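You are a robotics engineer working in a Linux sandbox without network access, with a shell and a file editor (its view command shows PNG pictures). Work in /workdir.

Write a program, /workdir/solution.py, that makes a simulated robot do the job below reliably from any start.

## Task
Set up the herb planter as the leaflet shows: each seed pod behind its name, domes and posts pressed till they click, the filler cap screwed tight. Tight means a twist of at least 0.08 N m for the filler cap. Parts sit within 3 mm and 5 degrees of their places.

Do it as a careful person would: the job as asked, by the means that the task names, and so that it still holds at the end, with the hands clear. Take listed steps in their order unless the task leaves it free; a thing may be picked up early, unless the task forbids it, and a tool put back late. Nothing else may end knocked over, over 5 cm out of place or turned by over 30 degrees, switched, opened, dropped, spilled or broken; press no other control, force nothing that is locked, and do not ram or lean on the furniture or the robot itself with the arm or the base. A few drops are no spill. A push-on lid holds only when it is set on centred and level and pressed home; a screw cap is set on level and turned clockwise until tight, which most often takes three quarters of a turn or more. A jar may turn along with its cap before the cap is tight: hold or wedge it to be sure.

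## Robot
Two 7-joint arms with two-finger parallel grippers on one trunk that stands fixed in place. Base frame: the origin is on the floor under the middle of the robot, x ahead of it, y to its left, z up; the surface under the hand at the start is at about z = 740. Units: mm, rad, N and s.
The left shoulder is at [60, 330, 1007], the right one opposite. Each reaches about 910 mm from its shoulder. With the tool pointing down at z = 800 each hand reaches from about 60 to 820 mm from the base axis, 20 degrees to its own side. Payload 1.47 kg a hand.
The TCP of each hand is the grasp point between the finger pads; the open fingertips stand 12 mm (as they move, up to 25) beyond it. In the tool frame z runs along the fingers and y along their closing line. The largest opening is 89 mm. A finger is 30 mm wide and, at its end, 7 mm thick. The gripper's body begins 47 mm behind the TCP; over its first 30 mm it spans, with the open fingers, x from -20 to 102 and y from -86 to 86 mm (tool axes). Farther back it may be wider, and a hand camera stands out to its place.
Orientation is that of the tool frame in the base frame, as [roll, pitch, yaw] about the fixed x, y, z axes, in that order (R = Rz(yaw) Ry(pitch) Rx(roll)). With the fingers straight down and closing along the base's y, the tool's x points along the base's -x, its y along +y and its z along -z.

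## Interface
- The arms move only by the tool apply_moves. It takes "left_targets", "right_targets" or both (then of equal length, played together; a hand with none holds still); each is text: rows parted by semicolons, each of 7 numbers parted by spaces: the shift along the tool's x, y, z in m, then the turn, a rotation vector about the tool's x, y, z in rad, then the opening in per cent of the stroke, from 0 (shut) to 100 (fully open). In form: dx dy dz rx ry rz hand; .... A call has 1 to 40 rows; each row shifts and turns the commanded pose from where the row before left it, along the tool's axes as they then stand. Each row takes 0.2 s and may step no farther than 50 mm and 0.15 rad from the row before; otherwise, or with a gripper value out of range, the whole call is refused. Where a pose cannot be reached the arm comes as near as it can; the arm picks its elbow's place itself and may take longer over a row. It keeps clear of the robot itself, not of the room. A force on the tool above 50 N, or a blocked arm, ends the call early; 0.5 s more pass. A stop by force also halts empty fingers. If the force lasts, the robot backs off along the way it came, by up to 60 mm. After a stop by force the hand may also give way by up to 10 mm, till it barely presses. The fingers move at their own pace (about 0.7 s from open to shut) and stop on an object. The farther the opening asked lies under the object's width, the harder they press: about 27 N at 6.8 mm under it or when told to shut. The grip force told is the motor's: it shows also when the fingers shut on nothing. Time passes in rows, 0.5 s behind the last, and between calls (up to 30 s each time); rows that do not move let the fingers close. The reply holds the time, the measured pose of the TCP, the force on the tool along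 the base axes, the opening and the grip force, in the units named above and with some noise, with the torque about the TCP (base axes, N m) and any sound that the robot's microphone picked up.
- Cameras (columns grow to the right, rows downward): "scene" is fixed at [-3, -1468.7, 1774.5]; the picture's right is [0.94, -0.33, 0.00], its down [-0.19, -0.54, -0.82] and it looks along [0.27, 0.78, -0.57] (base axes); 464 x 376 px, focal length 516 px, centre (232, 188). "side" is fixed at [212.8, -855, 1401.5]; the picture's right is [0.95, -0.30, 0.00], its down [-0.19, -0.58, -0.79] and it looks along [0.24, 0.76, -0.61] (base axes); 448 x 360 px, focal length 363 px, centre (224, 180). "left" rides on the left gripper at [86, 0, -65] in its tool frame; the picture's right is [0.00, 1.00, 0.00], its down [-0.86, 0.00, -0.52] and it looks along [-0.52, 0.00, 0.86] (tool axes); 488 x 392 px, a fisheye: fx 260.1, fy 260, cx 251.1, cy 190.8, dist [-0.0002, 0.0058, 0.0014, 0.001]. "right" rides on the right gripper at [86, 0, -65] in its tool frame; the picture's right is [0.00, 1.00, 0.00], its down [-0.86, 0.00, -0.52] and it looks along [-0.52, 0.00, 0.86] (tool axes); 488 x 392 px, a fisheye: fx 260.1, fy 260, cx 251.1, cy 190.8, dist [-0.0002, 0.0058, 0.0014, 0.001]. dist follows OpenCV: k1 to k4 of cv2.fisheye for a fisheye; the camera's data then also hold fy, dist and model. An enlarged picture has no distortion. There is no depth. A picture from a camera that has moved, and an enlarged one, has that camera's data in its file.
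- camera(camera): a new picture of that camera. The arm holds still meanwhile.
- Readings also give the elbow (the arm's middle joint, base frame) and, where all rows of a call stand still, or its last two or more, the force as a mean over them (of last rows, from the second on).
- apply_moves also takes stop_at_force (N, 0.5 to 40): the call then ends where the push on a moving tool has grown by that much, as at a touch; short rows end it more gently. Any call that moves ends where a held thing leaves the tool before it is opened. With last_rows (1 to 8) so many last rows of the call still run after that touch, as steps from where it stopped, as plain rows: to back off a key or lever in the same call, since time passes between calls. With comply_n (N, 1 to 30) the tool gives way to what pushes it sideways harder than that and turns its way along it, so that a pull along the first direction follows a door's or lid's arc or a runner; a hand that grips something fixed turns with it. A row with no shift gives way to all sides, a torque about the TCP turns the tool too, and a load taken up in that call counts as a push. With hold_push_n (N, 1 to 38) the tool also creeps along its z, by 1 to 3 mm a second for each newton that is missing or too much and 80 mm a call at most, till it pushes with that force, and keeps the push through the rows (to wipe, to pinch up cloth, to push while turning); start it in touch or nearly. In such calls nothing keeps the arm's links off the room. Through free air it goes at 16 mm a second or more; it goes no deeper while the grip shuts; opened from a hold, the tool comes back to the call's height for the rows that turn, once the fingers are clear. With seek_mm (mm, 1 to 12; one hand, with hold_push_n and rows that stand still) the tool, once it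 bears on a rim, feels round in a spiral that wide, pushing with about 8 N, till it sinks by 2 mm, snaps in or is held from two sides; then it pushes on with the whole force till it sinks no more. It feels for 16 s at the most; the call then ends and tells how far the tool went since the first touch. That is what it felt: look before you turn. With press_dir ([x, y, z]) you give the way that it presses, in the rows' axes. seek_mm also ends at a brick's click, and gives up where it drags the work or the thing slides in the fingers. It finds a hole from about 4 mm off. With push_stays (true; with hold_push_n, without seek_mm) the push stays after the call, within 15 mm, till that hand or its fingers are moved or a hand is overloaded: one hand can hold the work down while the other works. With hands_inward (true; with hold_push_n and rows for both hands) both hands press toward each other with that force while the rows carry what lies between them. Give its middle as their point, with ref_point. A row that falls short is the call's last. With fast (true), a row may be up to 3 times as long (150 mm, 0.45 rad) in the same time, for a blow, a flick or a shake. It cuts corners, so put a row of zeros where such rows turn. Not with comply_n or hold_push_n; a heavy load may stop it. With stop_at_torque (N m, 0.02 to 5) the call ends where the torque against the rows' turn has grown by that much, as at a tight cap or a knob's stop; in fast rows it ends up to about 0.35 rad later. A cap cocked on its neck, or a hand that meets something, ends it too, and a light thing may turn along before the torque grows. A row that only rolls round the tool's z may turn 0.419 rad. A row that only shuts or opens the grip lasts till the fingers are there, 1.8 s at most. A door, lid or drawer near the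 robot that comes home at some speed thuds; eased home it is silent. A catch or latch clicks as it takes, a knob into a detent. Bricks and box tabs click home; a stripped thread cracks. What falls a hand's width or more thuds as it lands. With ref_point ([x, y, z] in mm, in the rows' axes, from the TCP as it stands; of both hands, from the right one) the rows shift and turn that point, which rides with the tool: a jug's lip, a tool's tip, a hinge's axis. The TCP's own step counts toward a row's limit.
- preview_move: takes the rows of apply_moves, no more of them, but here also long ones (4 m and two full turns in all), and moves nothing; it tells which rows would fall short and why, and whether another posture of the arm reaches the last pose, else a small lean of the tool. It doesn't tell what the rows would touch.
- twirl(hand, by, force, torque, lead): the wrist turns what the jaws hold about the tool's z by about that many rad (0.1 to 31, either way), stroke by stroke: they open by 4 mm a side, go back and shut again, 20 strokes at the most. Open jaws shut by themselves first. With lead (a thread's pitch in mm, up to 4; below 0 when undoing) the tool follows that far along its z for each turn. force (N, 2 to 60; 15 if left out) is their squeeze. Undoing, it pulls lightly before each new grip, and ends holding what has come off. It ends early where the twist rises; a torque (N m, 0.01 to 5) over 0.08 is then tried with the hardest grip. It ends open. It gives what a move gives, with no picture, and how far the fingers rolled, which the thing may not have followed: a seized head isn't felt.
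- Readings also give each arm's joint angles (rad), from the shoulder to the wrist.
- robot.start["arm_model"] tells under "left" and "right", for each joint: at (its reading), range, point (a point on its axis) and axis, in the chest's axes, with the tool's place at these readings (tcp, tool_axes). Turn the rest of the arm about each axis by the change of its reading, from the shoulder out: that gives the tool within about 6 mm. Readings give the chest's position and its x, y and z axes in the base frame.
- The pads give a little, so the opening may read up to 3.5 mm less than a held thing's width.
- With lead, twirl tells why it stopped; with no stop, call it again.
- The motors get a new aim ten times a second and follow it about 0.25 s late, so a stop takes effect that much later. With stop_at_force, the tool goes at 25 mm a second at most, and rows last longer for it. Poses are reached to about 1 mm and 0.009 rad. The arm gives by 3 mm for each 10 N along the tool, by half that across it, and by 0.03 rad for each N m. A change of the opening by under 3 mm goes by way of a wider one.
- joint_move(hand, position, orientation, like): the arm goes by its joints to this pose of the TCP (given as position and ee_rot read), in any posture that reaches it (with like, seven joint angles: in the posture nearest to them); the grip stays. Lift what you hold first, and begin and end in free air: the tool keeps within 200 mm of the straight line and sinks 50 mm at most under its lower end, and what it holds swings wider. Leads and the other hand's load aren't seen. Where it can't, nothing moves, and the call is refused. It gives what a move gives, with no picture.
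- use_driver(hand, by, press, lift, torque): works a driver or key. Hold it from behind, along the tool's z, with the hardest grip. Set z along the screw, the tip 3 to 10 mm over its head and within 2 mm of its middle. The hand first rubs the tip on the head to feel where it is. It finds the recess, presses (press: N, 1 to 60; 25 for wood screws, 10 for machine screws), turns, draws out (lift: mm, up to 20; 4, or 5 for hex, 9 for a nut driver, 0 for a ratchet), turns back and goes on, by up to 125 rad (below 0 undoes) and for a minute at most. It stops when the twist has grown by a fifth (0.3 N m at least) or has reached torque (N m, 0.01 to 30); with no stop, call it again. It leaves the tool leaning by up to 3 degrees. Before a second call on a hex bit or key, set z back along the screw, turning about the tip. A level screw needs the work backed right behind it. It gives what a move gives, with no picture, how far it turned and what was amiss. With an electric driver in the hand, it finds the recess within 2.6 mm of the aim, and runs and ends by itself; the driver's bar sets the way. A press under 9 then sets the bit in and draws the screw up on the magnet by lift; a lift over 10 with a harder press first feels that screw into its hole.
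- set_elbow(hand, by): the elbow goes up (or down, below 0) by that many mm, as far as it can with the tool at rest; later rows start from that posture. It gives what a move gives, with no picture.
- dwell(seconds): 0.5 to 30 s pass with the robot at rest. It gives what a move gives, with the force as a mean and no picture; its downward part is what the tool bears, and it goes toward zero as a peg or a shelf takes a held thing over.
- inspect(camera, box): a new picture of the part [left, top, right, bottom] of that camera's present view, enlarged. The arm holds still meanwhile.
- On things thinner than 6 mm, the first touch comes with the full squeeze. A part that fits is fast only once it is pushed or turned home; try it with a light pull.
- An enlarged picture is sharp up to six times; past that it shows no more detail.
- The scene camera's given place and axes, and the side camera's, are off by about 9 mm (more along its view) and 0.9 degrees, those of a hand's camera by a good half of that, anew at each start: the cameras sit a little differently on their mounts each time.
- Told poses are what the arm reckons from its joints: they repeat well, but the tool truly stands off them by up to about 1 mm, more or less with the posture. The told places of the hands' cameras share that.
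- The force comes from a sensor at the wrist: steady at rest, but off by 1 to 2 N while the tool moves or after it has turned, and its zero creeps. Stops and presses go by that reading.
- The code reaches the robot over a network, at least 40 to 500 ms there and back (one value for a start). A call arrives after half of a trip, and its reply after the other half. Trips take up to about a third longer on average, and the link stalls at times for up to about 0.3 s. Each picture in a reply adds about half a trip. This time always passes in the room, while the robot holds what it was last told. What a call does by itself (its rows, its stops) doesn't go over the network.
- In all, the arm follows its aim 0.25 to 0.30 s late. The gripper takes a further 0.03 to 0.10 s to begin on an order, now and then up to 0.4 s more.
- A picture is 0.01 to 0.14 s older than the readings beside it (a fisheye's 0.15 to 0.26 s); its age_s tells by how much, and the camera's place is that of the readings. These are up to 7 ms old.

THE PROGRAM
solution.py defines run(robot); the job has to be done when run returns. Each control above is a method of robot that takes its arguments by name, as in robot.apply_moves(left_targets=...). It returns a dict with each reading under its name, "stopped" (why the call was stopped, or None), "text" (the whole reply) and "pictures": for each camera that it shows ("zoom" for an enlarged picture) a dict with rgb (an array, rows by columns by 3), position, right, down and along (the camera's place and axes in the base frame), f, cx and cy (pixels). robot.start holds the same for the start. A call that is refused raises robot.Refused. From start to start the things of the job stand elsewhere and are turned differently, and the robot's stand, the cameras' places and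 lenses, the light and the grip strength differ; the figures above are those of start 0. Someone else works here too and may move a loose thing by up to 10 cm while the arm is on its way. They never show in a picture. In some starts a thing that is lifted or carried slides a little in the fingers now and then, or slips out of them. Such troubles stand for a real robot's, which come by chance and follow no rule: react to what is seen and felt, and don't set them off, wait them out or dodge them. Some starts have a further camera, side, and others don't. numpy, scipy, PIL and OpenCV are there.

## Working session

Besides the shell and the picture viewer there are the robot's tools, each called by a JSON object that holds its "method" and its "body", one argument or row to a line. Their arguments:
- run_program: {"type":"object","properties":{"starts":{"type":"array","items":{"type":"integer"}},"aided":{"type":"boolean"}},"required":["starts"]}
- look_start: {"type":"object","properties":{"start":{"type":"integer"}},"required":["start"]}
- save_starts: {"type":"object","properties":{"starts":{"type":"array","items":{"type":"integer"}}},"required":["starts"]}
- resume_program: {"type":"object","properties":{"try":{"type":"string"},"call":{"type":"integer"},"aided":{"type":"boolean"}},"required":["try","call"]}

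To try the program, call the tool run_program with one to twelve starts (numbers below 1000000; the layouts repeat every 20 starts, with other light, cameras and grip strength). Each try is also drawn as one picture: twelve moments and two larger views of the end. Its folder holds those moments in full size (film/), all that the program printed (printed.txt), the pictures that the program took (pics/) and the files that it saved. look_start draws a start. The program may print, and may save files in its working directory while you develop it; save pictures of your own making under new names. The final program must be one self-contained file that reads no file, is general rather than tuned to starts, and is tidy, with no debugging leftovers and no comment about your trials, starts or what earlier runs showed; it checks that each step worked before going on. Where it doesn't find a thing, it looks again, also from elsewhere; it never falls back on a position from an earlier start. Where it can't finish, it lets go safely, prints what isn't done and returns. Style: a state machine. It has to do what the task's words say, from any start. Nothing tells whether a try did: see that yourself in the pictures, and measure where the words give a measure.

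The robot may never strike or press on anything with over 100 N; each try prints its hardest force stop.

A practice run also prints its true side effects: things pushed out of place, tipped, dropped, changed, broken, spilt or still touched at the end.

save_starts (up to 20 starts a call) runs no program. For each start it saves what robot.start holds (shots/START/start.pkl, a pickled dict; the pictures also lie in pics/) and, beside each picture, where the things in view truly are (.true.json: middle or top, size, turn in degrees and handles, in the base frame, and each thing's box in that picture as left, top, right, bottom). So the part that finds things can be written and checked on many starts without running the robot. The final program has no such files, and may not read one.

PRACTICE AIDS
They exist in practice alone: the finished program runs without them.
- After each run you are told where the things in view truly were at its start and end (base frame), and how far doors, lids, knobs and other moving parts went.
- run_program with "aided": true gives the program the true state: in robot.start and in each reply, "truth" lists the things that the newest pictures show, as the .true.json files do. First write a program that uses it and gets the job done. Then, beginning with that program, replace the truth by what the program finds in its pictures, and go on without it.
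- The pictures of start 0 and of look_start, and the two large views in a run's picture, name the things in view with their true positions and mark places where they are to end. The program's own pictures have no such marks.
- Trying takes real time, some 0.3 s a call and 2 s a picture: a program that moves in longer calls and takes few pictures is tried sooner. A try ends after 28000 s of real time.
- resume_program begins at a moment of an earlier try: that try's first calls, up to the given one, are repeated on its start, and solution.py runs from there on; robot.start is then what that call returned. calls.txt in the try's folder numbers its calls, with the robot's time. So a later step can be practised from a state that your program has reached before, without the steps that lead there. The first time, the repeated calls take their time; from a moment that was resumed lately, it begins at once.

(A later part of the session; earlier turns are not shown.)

View /workdir/dev/v.png

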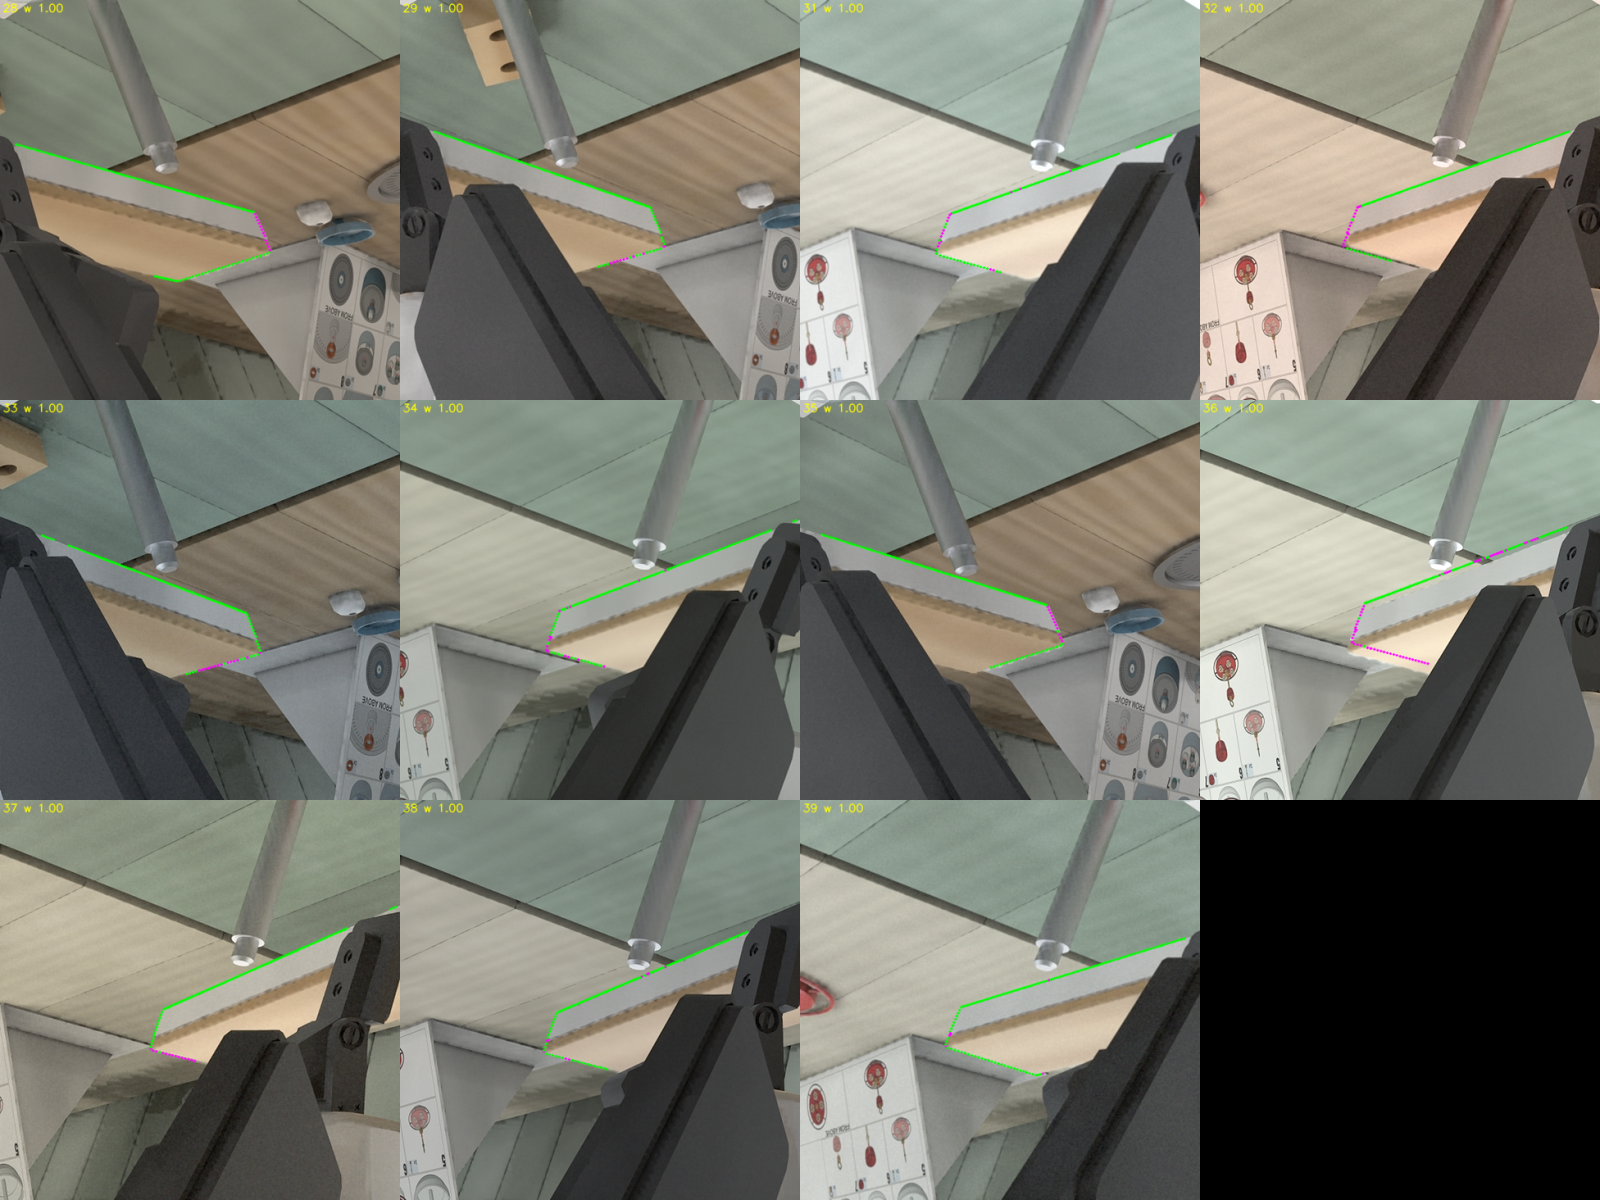

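```bash
cd /workdir && sh dev/mkf.sh; wc -l solution.py dev/src/*.py; cat dev/mkf.sh; cat dev/src/f_job.py
```

```text
  1980 solution.py
   315 dev/src/a_shapes.py
   429 dev/src/b_vision.py
   298 dev/src/c_arm.py
   198 dev/src/d_scene.py
   275 dev/src/e_plan.py
   465 dev/src/f_job.py
  3960 total
cd /workdir/dev; cat src/*.py > ../solution.py
python -m py_compile ../solution.py


# ---------------------------------------------------------------- the state machine

CAP_TORQUE, CAP_LEAD = 0.13, 2.5
NUDGES = list(itertools.product((0, 1.2, -1.2), (0, 1.5, -1.5)))
PATIENCE = 10       # setbacks that one part may have


class Planter:
    """Each state is a method that returns the next one, or raises Trouble."""

    def __init__(self, robot):
        self.arms = [Arm(robot, side) for side in HANDS]
        self.random = np.random.default_rng(0)
        self.scene = self.planner = self.plan = None
        self.jobs, self.views = [], []
        self.turn = 0.0
        self.nudges = self.setbacks = 0

    def run(self):
        state = self.calibrate
        while state:
            try:
                state = state()
            except (Trouble, ValueError) as trouble:
                print(f"{state.__name__}{f' ({self.plan.job.name})' if self.plan else ''}: {trouble}")
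                self.setbacks += 1
                state = self.recover if self.setbacks <= PATIENCE else self.give_up

    # ---- moving and looking

    def other(self, arm):
        return next(other for other in self.arms if other is not arm)

    def obstacles(self, arm):
        other = self.other(arm)
        return surface_points((self.scene.things() if self.scene else []) + (other.things() if other.load else []))

    def go(self, arm, goal, exactly=True):
        """Sends a hand to a pose. The other one gets out of its way, unless it holds a part."""
        other = self.other(arm)
        if not other.load:
            other.park(self.obstacles(other))
        if arm.twisted and not arm.load:
            arm.park(self.obstacles(arm))
        if not arm.travel(goal, self.obstacles(arm)) and exactly:
            raise Trouble("the arm did not get there")

    def raised(self, arm, goal):
        """The pose, lifted as far as it must be for the hand to be well clear."""
        points = self.obstacles(arm)
        while arm.clearance(arm.within_reach(goal), STROKE, points, arm.load) < 25 and goal[2, 3] < 1180:
            goal = shifted(goal, Z * 15)
        return goal

    def look(self, arm, point, yaw, elevation, distance, detail=None):
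        """A picture toward a point, or an enlarged one of a detail; from a different side after each setback."""
        yaw += 0.25 * math.sin(2.4 * self.setbacks)
        arm.opening = STROKE
        goal = arm.aimed(np.asarray(point, float), arm.sign * yaw, math.radians(elevation), distance)
        self.go(arm, self.raised(arm, goal), exactly=False)
        return arm.view(detail)

    def look_aside(self, arm, tank):
        """Pictures of the table on a hand's side of the tank."""
        return [self.look(arm, (x, tank[1, 3] + arm.sign * 330, 770), yaw, 85, 380) for x, yaw in ((640, 3.14), (420, 1.57))]

    def look_round(self, spot, shape):
        """Enlarged pictures of a spot from all sides."""
        arm = max(self.arms, key=lambda arm: arm.sign * spot[1])
        detail = spot + (1.4 * shape.radius + 12) * BALL
        return [self.look(arm, spot, yaw, 52, 220 + shape.radius, detail) for yaw in (0.4, 1.9, 3.4, 4.8)]

    def look_on(self):
        """Pictures that the free hand takes of the tank while the other holds a part."""
        arm = self.other(self.plan.arm)
        point = place(self.scene.tank.pose, (TROUGH_X, arm.sign * 120, 0.5 * self.plan.job.kind.seat + 40))
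        return [self.look(arm, point, yaw, 48, 330) for yaw in (4.4, 5.4)]

    def look_at_ends(self):
        """Enlarged pictures that the free hand takes of both ends of the long part that the other holds over its seat."""
        arm, kind, views = self.other(self.plan.arm), self.plan.job.kind, []
        reach = self.plan.part.shape.high[1] - 10
        near, far = place(self.scene.tank.pose, [(TROUGH_X, side * arm.sign * reach, kind.seat + kind.entry + 8) for side in (1, -1)])
        for yaw, elevation in ((4.9, 40), (5.7, 35)):
            views += [self.look(arm, near + 0.15 * (far - near), yaw, elevation, 300, near + 50 * BALL), arm.view(far + 50 * BALL)]
        return views

    def hand_for_seat(self, height):
        """The hand's pose that holds the part at a height above its seat."""
        seat = self.planner.seat(self.plan.job, self.turn)
        return seat @ frame((*NUDGES[self.nudges], height)) @ inverse(self.plan.arm.load.pose)

    def height(self):
        """How far the held part is above its seat."""
        return self.plan.arm.pose[2, 3] - self.hand_for_seat(0)[2, 3]

    def due(self):
        """The jobs of the present step, which may be done in any order."""
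        return [job for job in self.jobs if job.kind is self.jobs[0].kind]

    def tick_off(self, job, part):
        job.part = part
        self.scene.seated.append(part)
        self.jobs.remove(job)
        self.plan, self.setbacks = None, 0

    # ---- states: taking stock

    def calibrate(self):
        """Finds the tank, and from several sides of it how each hand's camera is mounted."""
        first = self.arms[self.setbacks % 2]
        view = self.look(first, (520, first.sign * 60, 770), 0.3, 63, 430)
        fits = [fit_outline([view], TANK, guess, resting(TANK, guess, 14, 10.0))
                for guess in itertools.islice(candidates([view], TANK, first.table, ()), 3)]
        fits = [fit for fit in fits if fit.quality > 0.3 and fit.count > 50]
        if not fits:
            raise Trouble("the tank is not in view")
        tank, self.views = max(fits, key=lambda fit: fit.quality).pose, []
        for arm in (first, self.other(first)):
            views = [self.look(arm, place(tank, (0, arm.sign * 60, 50)), yaw, elevation, 330)
                     for yaw, elevation in ((0.35, 55), (1.57, 80), (3.14, 80), (4.71, 70))]
            mount, tank, quality = calibrate(views, arm.mount, tank)
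            if quality < 0.8:
                raise Trouble("the pictures of the tank do not agree")
            arm.mount, arm.table = mount, tank[2, 3]
            self.views += views + self.look_aside(arm, tank)
        scene = Scene(tank, self.views)
        self.jobs = list_jobs(scene.read_tags(self.views))
        self.scene, self.planner = scene, Planner(scene, self.arms)
        for name, shape, count in scene.missing():
            scene.search(self.views, name, shape, count)
        return self.hunt

    def scan(self):
        """Takes new pictures of the whole table with both hands, and drops from the list what has gone."""
        scene, self.views, self.plan = self.scene, [], None
        for arm in sorted(self.arms, key=lambda arm: abs(arm.pose[1, 3])):
            self.views += [self.look(arm, place(scene.tank.pose, (x, arm.sign * 80, 30)), yaw, 80, 380)
                           for x, yaw in ((-80, 1.2), (80, 3.14))] + self.look_aside(arm, scene.tank.pose)
        scene.locate_tank(self.views)
        scene.review(self.views)
        for name, shape, count in scene.missing():
            if shape in (LEAFLET, STAND, POST):
                scene.search(self.views, name, shape, count)
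            elif shape in (DECK, BAR):
                scene.search(self.views, name, shape, count, least=0.5)
        return self.hunt

    def hunt(self):
        """Looks closely at the spots where missing parts may have got to."""
        scene = self.scene
        for name, shape, count in scene.missing():
            if shape in (LEAFLET, STAND):
                continue
            released = [job.part.middle for job in self.due() if job.name == name and job.part]
            for spot in itertools.chain(released, itertools.islice(scene.sightings(self.views, shape), count + 3)):
                guesses = [seat for seat in map(self.planner.seat, self.due()) if np.hypot(*(seat[:2, 3] - spot[:2])) < 30]
                if thing := scene.identify(self.look_round(spot, shape), name, shape, spot, guesses):
                    scene.loose.append(thing)
                    count -= 1
                    if not count:
                        break
        for job in self.due():
            for part in scene.named(job.name):
                if job in self.jobs and job.fastened == job.kind.fastens and self.planner.is_seated(job, part):
                    scene.loose.remove(part)
                    self.tick_off(job, Thing(part.name, part.shape, self.planner.level(job, part)))
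        return self.choose

    def choose(self):
        """Picks the part, the hand and the grip that suit best. A part that lies on the planter goes first."""
        if not self.jobs:
            return self.finish
        jobs = {job.name: job for job in reversed(self.due())}
        parts = [(job, part) for job in jobs.values() for part in self.scene.named(job.name)]
        lost = [name for name, _, _ in self.scene.missing() if name in jobs]
        if not parts or lost and 0 < self.setbacks < 3:
            raise Trouble("not found: " + ", ".join(lost))
        plans = [plan for job, part in parts for plan in self.planner.takings(self.planner.under(self.due(), part) or job, part)]
        if max((plan.merit for plan in plans), default=-np.inf) < -90 + 15 * self.setbacks:
            plans += [plan for job, part in parts for plan in self.planner.clearings(self.jobs, job, part)]
        if not plans:
            raise Trouble("no hand can take: " + ", ".join(jobs))
        self.plan = max(plans, key=lambda plan: plan.merit + self.setbacks * self.random.normal()
                        + 60 * (plan.part.corners[:, 2].min() > self.scene.table + 15))
        return self.find

    # ---- states: one part

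    def find(self):
        """Hovers over the part and measures where it is."""
        plan, goal = self.plan, self.plan.part.pose @ self.plan.grip
        spare, _ = elbow_room(plan.arm, goal, plan.width, surface_points(self.scene.things(plan.part)))
        plan.arm.opening = plan.width + spare
        self.go(plan.arm, withdrawn(goal, HOVER))
        guide = self.scene.holder(plan.part) or plan.part
        fit = self.scene.fit([plan.arm.view(guide.middle + (guide.shape.radius + 6) * BALL)], guide,
                             resting(guide.shape, guide.pose, 6, 0.3))
        if fit.quality < 0.45:
            raise Trouble("it is not where it was")
        self.scene.move(guide, fit.pose)
        return self.pick if plan.drag is None else self.drag

    def pick(self):
        """Lowers the fingers round the part, shuts them and lifts it."""
        plan, arm, part = self.plan, self.plan.arm, self.plan.part
        goal = part.pose @ plan.grip
        above = withdrawn(goal, np.clip(part.corners[:, 2].max() - lowest_tip(goal, plan.width) + 4, 12, 55))
        arm.ease(above, 8)
        arm.settle(above)
        arm.ease(goal)
        self.close_on(arm, part, plan.width)
        self.scene.loose.remove(part)
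        self.nudges = 0
        if plan.job.kind.fastens and not plan.aside and self.planner.under([plan.job], part):
            self.turn = heading(part.pose) - heading(self.scene.tank.pose)
            return self.press if plan.job.kind.clicks else self.screw
        if stopped := arm.slide(shifted(arm.aim, Z * HOVER), 17):
            raise Trouble(stopped)
        return self.carry

    @staticmethod
    def close_on(arm, part, width):
        arm.grip(0)
        if not arm.holds(width):
            raise Trouble(f"the fingers shut to {arm.width:.0f} mm")
        arm.load = Thing(part.name, part.shape, inverse(arm.pose) @ part.pose)
        arm.load.pose[1, 3] -= arm.load.middle[1]

    def carry(self):
        """Takes the part to just over its seat, unless it must change hands or places first."""
        plan, arm = self.plan, self.plan.arm
        if plan.aside or plan.next_grip is not None:
            return self.set_aside if plan.aside else self.offer
        turns, merits = self.planner.seatings(plan.job, plan.part, arm, inverse(arm.load.pose))
        if merits.max() == -np.inf:
            return self.set_aside
        swings = [arm.swing(arm.pose, self.planner.seat(plan.job, turn) @ inverse(arm.load.pose)) for turn in turns]
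        self.turn, self.nudges = turns[np.argmax(merits - 0.7 * np.abs(swings))], 0
        self.go(arm, self.hand_for_seat(plan.job.kind.entry + 28))
        return self.align if plan.part.shape.round else self.watch

    def align(self):
        """Measures a small part, and what takes it, with the camera of the hand that holds it."""
        arm, job = self.plan.arm, self.plan.job
        arm.measure_load()
        mouth = place(self.planner.seat(job), Z * job.kind.entry)
        self.scene.follow([arm.view(mouth + 45 * BALL)], self.planner.base(job), [arm.held])
        return self.approach

    def watch(self):
        """A long part hides the tank from the hand that holds it, so the other hand measures both."""
        arm = self.plan.arm
        arm.measure_load()
        views, tank = self.look_at_ends(), self.scene.tank
        body, part = arm.things()
        guide = Thing("guide", SEATED_POSTS if part.shape is BAR else TANK, tank.pose)
        seen = []
        for thing, other in ((guide, part), (part, guide)):
            across, along, up = thing.pose[:3, :3].T
            freedoms = [Freedom(across, 4, 3.0), Freedom(along, 7, 6.0), Freedom(up, 4, 3.0),
                        Freedom(up, 0.015, 0.01, thing.middle), Freedom(across, 0.04 * (thing is part), 0.02, thing.middle)]
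            seen.append(fit_outline(views, thing.shape, thing.pose, freedoms, (body, other), play=0.45))
        if min(fit.quality for fit in seen) < 0.45:
            raise Trouble("the other hand cannot make it out")
        arm.load.pose = inverse(arm.pose) @ tank.pose @ inverse(seen[0].pose) @ seen[1].pose
        return self.approach

    def approach(self):
        kind = self.plan.job.kind
        self.plan.arm.settle(self.hand_for_seat(kind.entry + 3), 10)
        return self.set_on if kind is CAP_KIND else self.press if kind.clicks else self.lower

    def lower(self):
        arm = self.plan.arm
        drop = drop_height(self.plan.job.kind, inverse(arm.load.pose))
        stopped = arm.slide(self.hand_for_seat(drop or -2.5), 3, rest=1, stop_at_force=5)
        if not arm.holds(self.plan.width):
            raise Trouble(stopped)
        return self.nudge if self.height() > drop + 3 else self.release

    def press(self):
        arm = self.plan.arm
        arm.heard = ""
        for depth, force in ((10, 25), (14, 38)):
            stopped = arm.slide(self.hand_for_seat(-depth), 1.5, rest=1, stop_at_force=force)
            if "snap" in arm.heard or "click" in arm.heard:
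                self.plan.job.fastened = True
                return self.release
            if not arm.holds(self.plan.width):
                raise Trouble(stopped)
            if self.height() > 4:
                return self.nudge
        raise Trouble("it did not click")

    def set_on(self):
        """Sets the cap on the neck and grips it anew, squarely and with no load on the wrist."""
        arm, kind = self.plan.arm, self.plan.job.kind
        stopped = arm.slide(self.hand_for_seat(-2), 1.5, rest=1, stop_at_force=4)
        if not arm.holds(kind.width):
            raise Trouble(stopped)
        if self.height() > 7.5:
            return self.nudge
        cap, square, arm.load = arm.held, grip_pose(kind, hand_yaw(inverse(arm.load.pose)), 0), None
        arm.grip(kind.width + 10)
        arm.ease(cap.pose @ square, 2)
        self.close_on(arm, cap, kind.width)
        return self.screw

    def screw(self):
        """Turns the cap till it is tight. One that stops before it is down is undone."""
        arm = self.plan.arm
        for _ in range(3):
            if stopped := arm.call("twirl", hand=arm.side, by=20, force=15, torque=CAP_TORQUE, lead=CAP_LEAD):
                break
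        arm.track()
        if stopped and "torque asked" in stopped and self.height() < 3:
            self.plan.job.fastened = True
            return self.release
        arm.call("twirl", hand=arm.side, by=-16, force=25, lead=-CAP_LEAD)
        raise Trouble("it does not get tight")

    def nudge(self):
        """A part that has caught on a rim is tried again a little to one side after the other."""
        if self.nudges + 1 == len(NUDGES):
            raise Trouble("it catches on the way down")
        self.plan.arm.slide(shifted(self.plan.arm.aim, Z * 3))
        self.nudges += 1
        return self.approach

    def release(self):
        arm, job = self.plan.arm, self.plan.job
        arm.grip(self.plan.width + 10)
        job.part, arm.load = Thing(job.name, arm.load.shape, self.planner.seat(job)), None
        arm.slide(shifted(arm.aim, Z * HOVER), 17, rest=2)
        return self.check

    def check(self):
        """Looks whether the part sits in its place."""
        job, part = self.plan.job, self.plan.job.part
        freedoms = [Freedom(X, 2, 1.0), Freedom(Y, 2, 1.0), Freedom(Z, 8, 5.0)]
        if not part.shape.round:
            freedoms += [Freedom(Z, 0, 0.01, part.middle), Freedom(part.pose[:3, 0], 0.04, 0.03, part.middle)]
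        fit = self.scene.fit([self.plan.arm.view(part.middle + (part.shape.radius + 5) * BALL)], part, freedoms)
        seen = Thing(part.name, part.shape, fit.pose)
        if fit.quality < 0.4 or not self.planner.is_seated(job, seen):
            raise Trouble("it is not seen to sit in its place")
        if part.shape is DECK:
            part.pose = self.planner.level(job, seen)
        self.tick_off(job, part)
        return self.choose

    # ---- states: a part that does not stand upright, or is out of the right hand's reach

    def offer(self):
        """Holds the part out to the other hand."""
        arm = self.plan.arm
        self.go(arm, self.raised(arm, self.planner.offered(arm, self.plan.grip) @ self.plan.grip))
        arm.measure_load()
        return self.take_over

    def take_over(self):
        """The other hand takes the part by its top."""
        plan, giver, taker = self.plan, self.plan.arm, self.other(self.plan.arm)
        width, (body, part) = plan.job.kind.width, giver.things()
        taker.opening = width + SPARE
        self.go(taker, part.pose @ shifted(plan.next_grip, Z * HOVER))
        view = taker.view(part.middle + (part.shape.radius + 5) * BALL)
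        fit = fit_outline([view], part.shape, part.pose, [Freedom(axis, 3, 1.5) for axis in (X, Y, Z)], [body])
        if fit.quality < 0.35:
            raise Trouble("the other hand cannot make it out")
        part.pose = fit.pose
        taker.settle(part.pose @ shifted(plan.next_grip, Z * 50))
        taker.ease(part.pose @ plan.next_grip)
        self.close_on(taker, part, width)
        giver.load, part.pose = None, np.eye(4)
        self.plan = Plan(0.0, plan.job, taker, part, plan.next_grip, width)
        giver.grip(plan.width + 10)
        giver.slide(giver.aim @ frame(-Z * HOVER), 17)
        return self.carry

    def put_down(self):
        arm = self.plan.arm
        goal = self.planner.free_pose(self.plan, self.views) @ inverse(arm.load.pose)
        self.go(arm, shifted(goal, Z * HOVER))
        arm.slide(shifted(goal, -Z), 4, rest=1, stop_at_force=4)
        arm.grip(self.plan.width + 10)
        arm.load = None
        arm.slide(withdrawn(arm.aim, HOVER), 17)

    def set_aside(self):
        """Puts the part on a free spot, to be taken anew."""
        self.put_down()
        return self.start_over()

    def drag(self):
        """Presses the shut fingers lightly on the part and draws it into the open."""
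        plan, arm = self.plan, self.plan.arm
        goal = plan.part.pose @ plan.grip
        arm.grip(0)
        arm.settle(shifted(goal, Z * 8), 10)
        arm.slide(shifted(goal, -Z * 4), 1.5, rest=1, stop_at_force=3)
        pressed = shifted(arm.aim, -Z * 2.5)
        arm.follow([pressed, *arm.line(pressed, shifted(pressed, plan.drag), 4), shifted(pressed, plan.drag + Z * 6)],
                   stop_at_force=22)
        arm.slide(shifted(arm.aim, Z * HOVER), 17)
        self.scene.loose.remove(plan.part)
        return self.start_over()

    def start_over(self):
        self.setbacks += 1
        return self.scan if self.setbacks <= PATIENCE else self.give_up

    # ---- states: setbacks and the end

    def back_off(self):
        """Takes the hands a little way back from the work; a hand that holds nothing opens first."""
        for arm in self.arms:
            arm.call("dwell", seconds=1.0)
            arm.track()
            if arm.load and not arm.holds(self.plan.width):
                arm.load = None
        for arm in sorted(self.arms, key=lambda arm: bool(arm.load)) if self.plan else ():
            if arm.load:
                arm.slide(arm.within_reach(shifted(arm.aim, Z * 45)), 10, stop_at_force=15)
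            elif not arm.parked:
                arm.grip(max(arm.width + 8, self.plan.width + 10))
                arm.slide(arm.within_reach(arm.aim @ frame(-Z * HOVER)), 10, stop_at_force=15)

    def recover(self):
        """Goes on with the part that is still held, or else from a new look at the table."""
        self.back_off()
        if not (self.plan and self.plan.arm.load):
            if self.plan and self.plan.part in self.scene.loose:
                self.scene.loose.remove(self.plan.part)
            self.plan = None
            return self.scan if self.scene else self.calibrate
        if self.setbacks % 4 == 0:
            self.plan.aside = True
        elif self.plan.next_grip is None and not self.plan.aside:
            self.scene.locate_tank(self.look_on(), self.plan.arm.things())
        return self.carry

    def give_up(self):
        """Lets go of what is held, takes the hands away and tells what is left to do."""
        for step in (self.back_off, lambda: self.plan and self.plan.arm.load and self.put_down(), self.park):
            with suppress(Trouble, ValueError):
                step()
        print("Not done:", ", ".join(job.name for job in self.jobs) or "everything")
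        return None

    def park(self):
        for arm in sorted(self.arms, key=lambda arm: bool(arm.load)):
            arm.park(self.obstacles(arm))

    def finish(self):
        self.park()
        print("The planter is set up.")
        return None


def run(robot):
    Planter(robot).run()
```

```bash
cd /workdir && cat dev/src/e_plan.py
```

```text
# ---------------------------------------------------------------- jobs and grips

@dataclass(frozen=True)
class Kind:
    """How a kind of part is held and seated. Heights count from the part's underside."""
    width: float        # between the fingers
    tips: float         # height of the fingertips
    hold: float         # height of the middle of the grip
    seat: float         # height of the underside above the table, once it is seated
    entry: float        # how far it sinks into or over what takes it
    low_width: float    # the same for a second grip, which leaves the first one free for the other hand
    low_holds: tuple
    sinks: bool = False     # the fingertips must stay above what takes it, and it drops the last of the way
    clicks: bool = False
    leans: tuple = (0.0, 0.15, -0.15, 0.3, -0.3, 0.45)

    @property
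    def fastens(self):
        return self.clicks or self is CAP_KIND


CAP_KIND = Kind(33.6, 3.5, 10.0, 60.5, 10.5, 33.6, (-3.0,), leans=(0.0,))
DECK_KIND = Kind(58.0, 7.5, 12.5, 54.0, 6.0, 58.0, (-1.0,), leans=(0.0,))
POT_KIND = Kind(46.6, 35.0, 43.5, 27.6, 42.4, 30.0, (13.0,), sinks=True)
POD_KIND = Kind(26.7, 49.0, 56.0, 30.5, 51.0, 25.0, (20.0,), sinks=True)
DOME_KIND = Kind(46.6, 8.0, 18.0, 73.0, 8.5, 46.6, (12.0,), clicks=True)
POST_KIND = Kind(16.0, 132.0, 148.0, POST_SEAT, 28.0, 16.0, (80.0, 45.0, 115.0, 12.0), clicks=True)
BAR_KIND = Kind(48.0, 4.0, 13.0, 196.0, 14.0, 48.0, (1.0,))

SPARE = 14.0        # how much wider than a part the fingers open
TIGHT = 1.0         # the least room that they need beside other things
HOVER = 68.0        # a lift that takes the fingers or a part over the loose parts
DRAG = 35.0         # a shift that lets the fingers in beside the tank
TURNS = np.radians(np.arange(0, 360, 15))


@dataclass(eq=False)
class Job:
    """A part and its spot: in the axes of the part of the job `base`, or else of the tank."""
    name: str
    kind: Kind
    spot: tuple
    base: "Job" = None
    part: Thing = None
    fastened: bool = False


def list_jobs(herbs):
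    deck = Job("deck", DECK_KIND, (TROUGH_X, 0))
    pots = [Job("net pot", POT_KIND, (0, y), deck) for y in SLOT_YS]
    pods = [Job(herb + " pod", POD_KIND, (0, 0), pot) for herb, pot in zip(herbs, pots)]
    domes = [Job("dome", DOME_KIND, (0, 0), pot) for pot in pots]
    posts = [Job("post", POST_KIND, (TROUGH_X, y)) for y in POST_YS]
    return [Job("filler cap", CAP_KIND, NECK), deck, *pots, *pods, *domes, *posts, Job("lamp bar", BAR_KIND, (TROUGH_X, 0))]


@dataclass
class Plan:
    """A way to take a part. Grips are poses of a hand in the part's axes.

    The part goes straight to its seat; or through the other hand, which takes it by `next_grip`; or first `aside`;
    or the shut fingers only `drag` it into the open.
    """
    merit: float
    job: Job
    arm: Arm
    part: Thing
    grip: np.ndarray
    width: float
    next_grip: np.ndarray = None
    aside: bool = False
    drag: np.ndarray = None


def grip_pose(kind, yaw, lean):
    tips = kind.tips + (0 if kind.sinks else 16 * abs(math.sin(lean)))
    return hand_pose((0, 0, kind.hold), yaw, lean) @ frame(Z * ((kind.hold - tips) / math.cos(lean) - fingertip(kind.width)))


def grip_yaws(part):
    return TURNS if part.shape.round else TURNS[[6, 18]]


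def lowest_tip(pose, width):
    return place(pose, [(x, y * (width / 2 + 7.5), fingertip(width)) for x in (-16, 16) for y in (-1, 1)])[:, 2].min()


def drop_height(kind, grip):
    """The last of a part's way down, which is left to its weight because the fingers have no room."""
    return max(kind.entry + 2 - lowest_tip(grip, kind.width), 0) if kind.sinks else 0.0


def elbow_room(arm, pose, width, points):
    """How much wider than a part the fingers best open, and the room that they then have."""
    for spare in (SPARE, 10.0, 6.0):
        room = arm.clearance(pose, width + spare, points)
        if room > 3:
            break
    return spare, room


def comfort(arm, pose, width, points, least=-np.inf):
    """How well a hand can work at a pose and rise from it; not at all with less room than `least`."""
    raised = shifted(pose, Z * HOVER)
    if not (arm.reaches(pose) and arm.reaches(raised)):
        return -np.inf
    spare, room = elbow_room(arm, pose, width, points)
    if room < least:
        return -np.inf
    span, roll, _ = arm.posture(raised)
    return (min(room, 12) - 8 * max(3 - room, 0) - 2 * (SPARE - spare)
            - 0.1 * max(span - 590, 0) - 0.5 * roll ** 2 - 10 * (math.pi - tilt(pose)))


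class Planner:
    """Works out which hand takes a part, and how."""

    def __init__(self, scene, arms):
        self.scene, self.arms = scene, arms

    def base(self, job):
        return job.base.part if job.base else self.scene.tank

    def seat(self, job, turn=0.0):
        tank = self.scene.tank
        x, y, _ = place(self.base(job).pose, (*job.spot, 0))
        return frame((x, y, tank.position[2] + job.kind.seat), Z * (heading(tank.pose) + turn))

    def is_seated(self, job, part):
        corners = place(inverse(self.seat(job)), part.corners)
        off = np.abs([corners.min(0) - part.shape.low, corners.max(0) - part.shape.high])
        return tilt(part.pose) < 0.09 and off.max() < 3.5

    def level(self, job, part):
        """A seated part's pose, rid of any error in its height and tilt."""
        return frame((*part.middle[:2], self.seat(job)[2, 3]), Z * (heading(self.scene.tank.pose)
                     + wrap(2 * (heading(part.pose) - heading(self.scene.tank.pose))) / 2 * (not part.shape.round)))

    def under(self, jobs, part):
        """The job on whose seat a part already stands, if there is one."""
        for job in jobs:
            off = part.position - self.seat(job)[:3, 3]
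            if job.name == part.name and tilt(part.pose) < 0.1 and np.hypot(*off[:2]) < 3 and off[2] < job.kind.entry - 1:
                return job
        return None

    def seatings(self, job, part, arm, grip):
        """The turns at the seat that a hand may choose for a part held by a grip, and their merits."""
        kind = job.kind
        near = surface_points(thing for thing in self.scene.things(part) if kind not in (CAP_KIND, DECK_KIND)
                              and not (kind.sinks and thing is self.base(job)))
        turns = TURNS - hand_yaw(grip) if part.shape.round else np.array([0, math.pi])
        poses = [shifted(self.seat(job, turn), Z * drop_height(kind, grip)) @ grip for turn in turns]
        across = 3 * np.abs(np.sin(turns + hand_yaw(grip))) * (kind is not CAP_KIND)
        return turns, across + [comfort(arm, pose, kind.width, near) for pose in poses]

    def direct(self, job, part, arm):
        """Plans that take a more or less upright part straight to its seat."""
        kind, near = job.kind, surface_points(self.scene.things(part))
        for lean, rise in [*((lean, 0) for lean in kind.leans), (0, 4)] if tilt(part.pose) < 0.9 else ():
            grips = [shifted(grip_pose(kind, yaw, lean), Z * rise) for yaw in grip_yaws(part)]
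            merits = [comfort(arm, part.pose @ grip, kind.width, near, TIGHT) - 60 * abs((part.pose @ grip)[2, 1]) - 3 * rise
                      if lowest_tip(part.pose @ grip, kind.width) > self.scene.table + 1 else -np.inf for grip in grips]
            if max(merits) > -np.inf:
                giving = self.seatings(job, part, arm, grips[0])[1].max()
                yield from (Plan(merit + giving, job, arm, part, grip, kind.width) for merit, grip in zip(merits, grips))
                if max(merits) + giving > 18 - 20 * abs(lean):
                    return

    def from_above(self, part, arm, width, holds, turns, offsets=(0,)):
        """Grips of a part that lies any way, the best first. The fingers shut on a point at one of the heights `holds`."""
        near, found = surface_points(self.scene.things(part)), []
        for hold, turn, lean, offset in itertools.product(holds, turns, TURNS, offsets):
            grip = frame(Z * hold, turn) @ frame(turn=Y * lean) @ frame((offset, 0, 9 - fingertip(width)))
            pose = part.pose @ grip
            if pose[2, 2] > -0.8 or abs(pose[2, 1]) > 0.3:
                continue
            least = max(self.scene.table + 2.5 - lowest_tip(pose, width), 0) / -pose[2, 2]
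            for back in (back for back in (least, least + 4) if back < 5.5):
                merit = comfort(arm, pose @ frame(-Z * back), width, near, TIGHT)
                if merit > -np.inf and box_distance(place(frame(Z * back) @ inverse(grip), part.shape.surface),
                                                    gripper_boxes(min(width + SPARE, STROKE))) > 2:
                    merit -= 30 * abs(pose[2, 1]) + 0.5 * abs(offset) + 3 * holds.index(hold)
                    found.append((merit, grip @ frame(-Z * back)))
                    break
        return sorted(found, key=lambda way: -way[0])

    def handovers(self, job, part, arm):
        """Plans that take a part by its lower end and hand it over to the other hand."""
        kind, taker, yaws = job.kind, next(other for other in self.arms if other is not arm), grip_yaws(part)
        giving = self.seatings(job, part, taker, grip_pose(kind, yaws[0], 0))[1].max()
        offsets = (0,) if part.shape.round else (-40, 40)
        for merit, grip in self.from_above(part, arm, kind.low_width, kind.low_holds, yaws[:, None] * Z, offsets)[:12]:
            if giving > -np.inf and (next_grip := self.next_grip(kind, part, arm, taker, grip)) is not None:
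                yield Plan(merit + min(giving, 0) - 15, job, arm, part, grip, kind.low_width, next_grip)

    def asides(self, job, part, arm, penalty=50):
        """Plans that only move a part to a free spot, held across or by its top and bottom."""
        kind, height, across = job.kind, part.shape.height, grip_yaws(part)[:, None] * Z
        offsets = (0,) if part.shape.round else (0, -30, 30)
        ways = [(kind.width, (kind.tips + 9,), across, offsets), (kind.low_width, kind.low_holds, across, offsets)]
        if height < STROKE - SPARE:
            ways.append((height, (height / 2,), TURNS[[6, 18], None] * X, (0, -8, 8) if part.shape.round else (-30, 30)))
        for width, *way in ways:
            for merit, grip in self.from_above(part, arm, width, *way)[:4]:
                yield Plan(merit - penalty, job, arm, part, grip, width, aside=True)

    def drags(self, job, part, arm):
        """Plans that press the shut fingers on a long part that lies flat, and draw it away from the tank."""
        scene, across = self.scene, part.pose[:3, 0]
        drag = DRAG * across * np.sign(across @ (part.middle - scene.tank.position))
        points = surface_points([part]) + drag
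        if (part.shape.round or abs(part.pose[2, 2]) < 0.99 or scene.gaps(points + 5 * Z, part).min() < 0
                or overhang(scene.edges, points).max() > 20):
            return
        near, top = surface_points(scene.things(part)), points[:, 2].max()
        for yaw in TURNS:
            pose = hand_pose((*part.middle[:2], top + fingertip(0)), yaw)
            merit = min(comfort(arm, shifted(pose, share * drag), -6, near, TIGHT) for share in (0, 1))
            yield Plan(merit - 50, job, arm, part, inverse(part.pose) @ pose, 0.0, drag=drag)

    def clearings(self, jobs, job, part):
        """Plans that make room round a hemmed-in part: it is dragged into the open, or a neighbour is moved away."""
        points, found = surface_points([part]), []
        for arm in self.arms:
            found += self.drags(job, part, arm)
            for other, its_job in itertools.product(self.scene.loose, {job.name: job for job in jobs}.values()):
                if other is not part and other.name == its_job.name and (gap := other.distance(points)) < 45:
                    found += self.asides(its_job, other, arm, 65 + gap)
        return [plan for plan in found if plan.merit > -np.inf]

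    @staticmethod
    def offered(arm, grip, height=1020.0):
        """The pose of a part that a hand holds out level toward the other hand."""
        poses = [hand_pose((440, 0, height), arm.sign * lean, lean) @ inverse(grip) for lean in (math.pi / 2, -math.pi / 2)]
        return poses[1] if poses[1][2, 2] > poses[0][2, 2] + 0.3 else poses[0]

    def next_grip(self, kind, part, giver, taker, grip):
        """The grip by which the taker can best take a part from the giver, if there is one."""
        hand = place(grip, gripper_shape(round(kind.low_width) + 10).surface)
        hand = np.vstack([hand, place(grip, gripper_shape(round(kind.low_width)).surface)])
        offered, rated = self.offered(giver, grip), []
        for yaw, rise in itertools.product(grip_yaws(part), (0, 5)):
            next_grip = shifted(grip_pose(kind, yaw, 0), Z * rise)
            pose = offered @ next_grip
            if taker.reaches(pose) and pose[2, 2] < 0.3 and taker.sign * pose[1, 2] < 0.35:
                gap = box_distance(place(inverse(next_grip), hand), gripper_boxes(kind.width) + gripper_boxes(kind.width + SPARE))
                if gap > 2.5:
                    rated.append((min(gap, 8) - rise - taker.posture(pose)[1] ** 2, next_grip))
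        return max(rated, key=lambda way: way[0])[1] if rated else None

    def takings(self, job, part):
        """Plans that take a part: straight to its seat if that goes well enough."""
        found = [plan for arm in self.arms for plan in self.direct(job, part, arm) if plan.merit > -np.inf]
        if max((plan.merit for plan in found), default=-np.inf) < -15:
            found += [plan for arm in self.arms for way in (self.handovers, self.asides) for plan in way(job, part, arm)]
        return found

    def free_pose(self, plan, views):
        """A pose on the bare table for a held part: as it lay, but tipped toward upright if it was long and on edge."""
        arm, shape, lying, near = plan.arm, plan.part.shape, plan.part.pose, surface_points(self.scene.things())
        if not shape.round and abs(lying[2, 2]) < 0.6:
            lying = frame(turn=0.6 * unit(np.cross(lying[:3, 2], Z))) @ lying
        for room in (35, 15):
            spots = sorted(self.scene.free_spots(views, room + 20), key=lambda spot: np.hypot(spot[0] - 420, spot[1]))
            for spot, turn in itertools.product(spots[::3], TURNS[::2]):
                part = Thing(plan.part.name, shape, frame(turn=Z * turn) @ lying)
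                part.pose = shifted(part.pose, spot - (*part.middle[:2], part.corners[:, 2].min()))
                hand = part.pose @ inverse(arm.load.pose)
                if (overhang(self.scene.edges, part.corners).max() < -10 and comfort(arm, hand, plan.width, near[:0]) > 0
                        and arm.clearance(hand, plan.width + SPARE, near, arm.load) > room):
                    return part.pose
        raise Trouble("there is no room to put it down")
```

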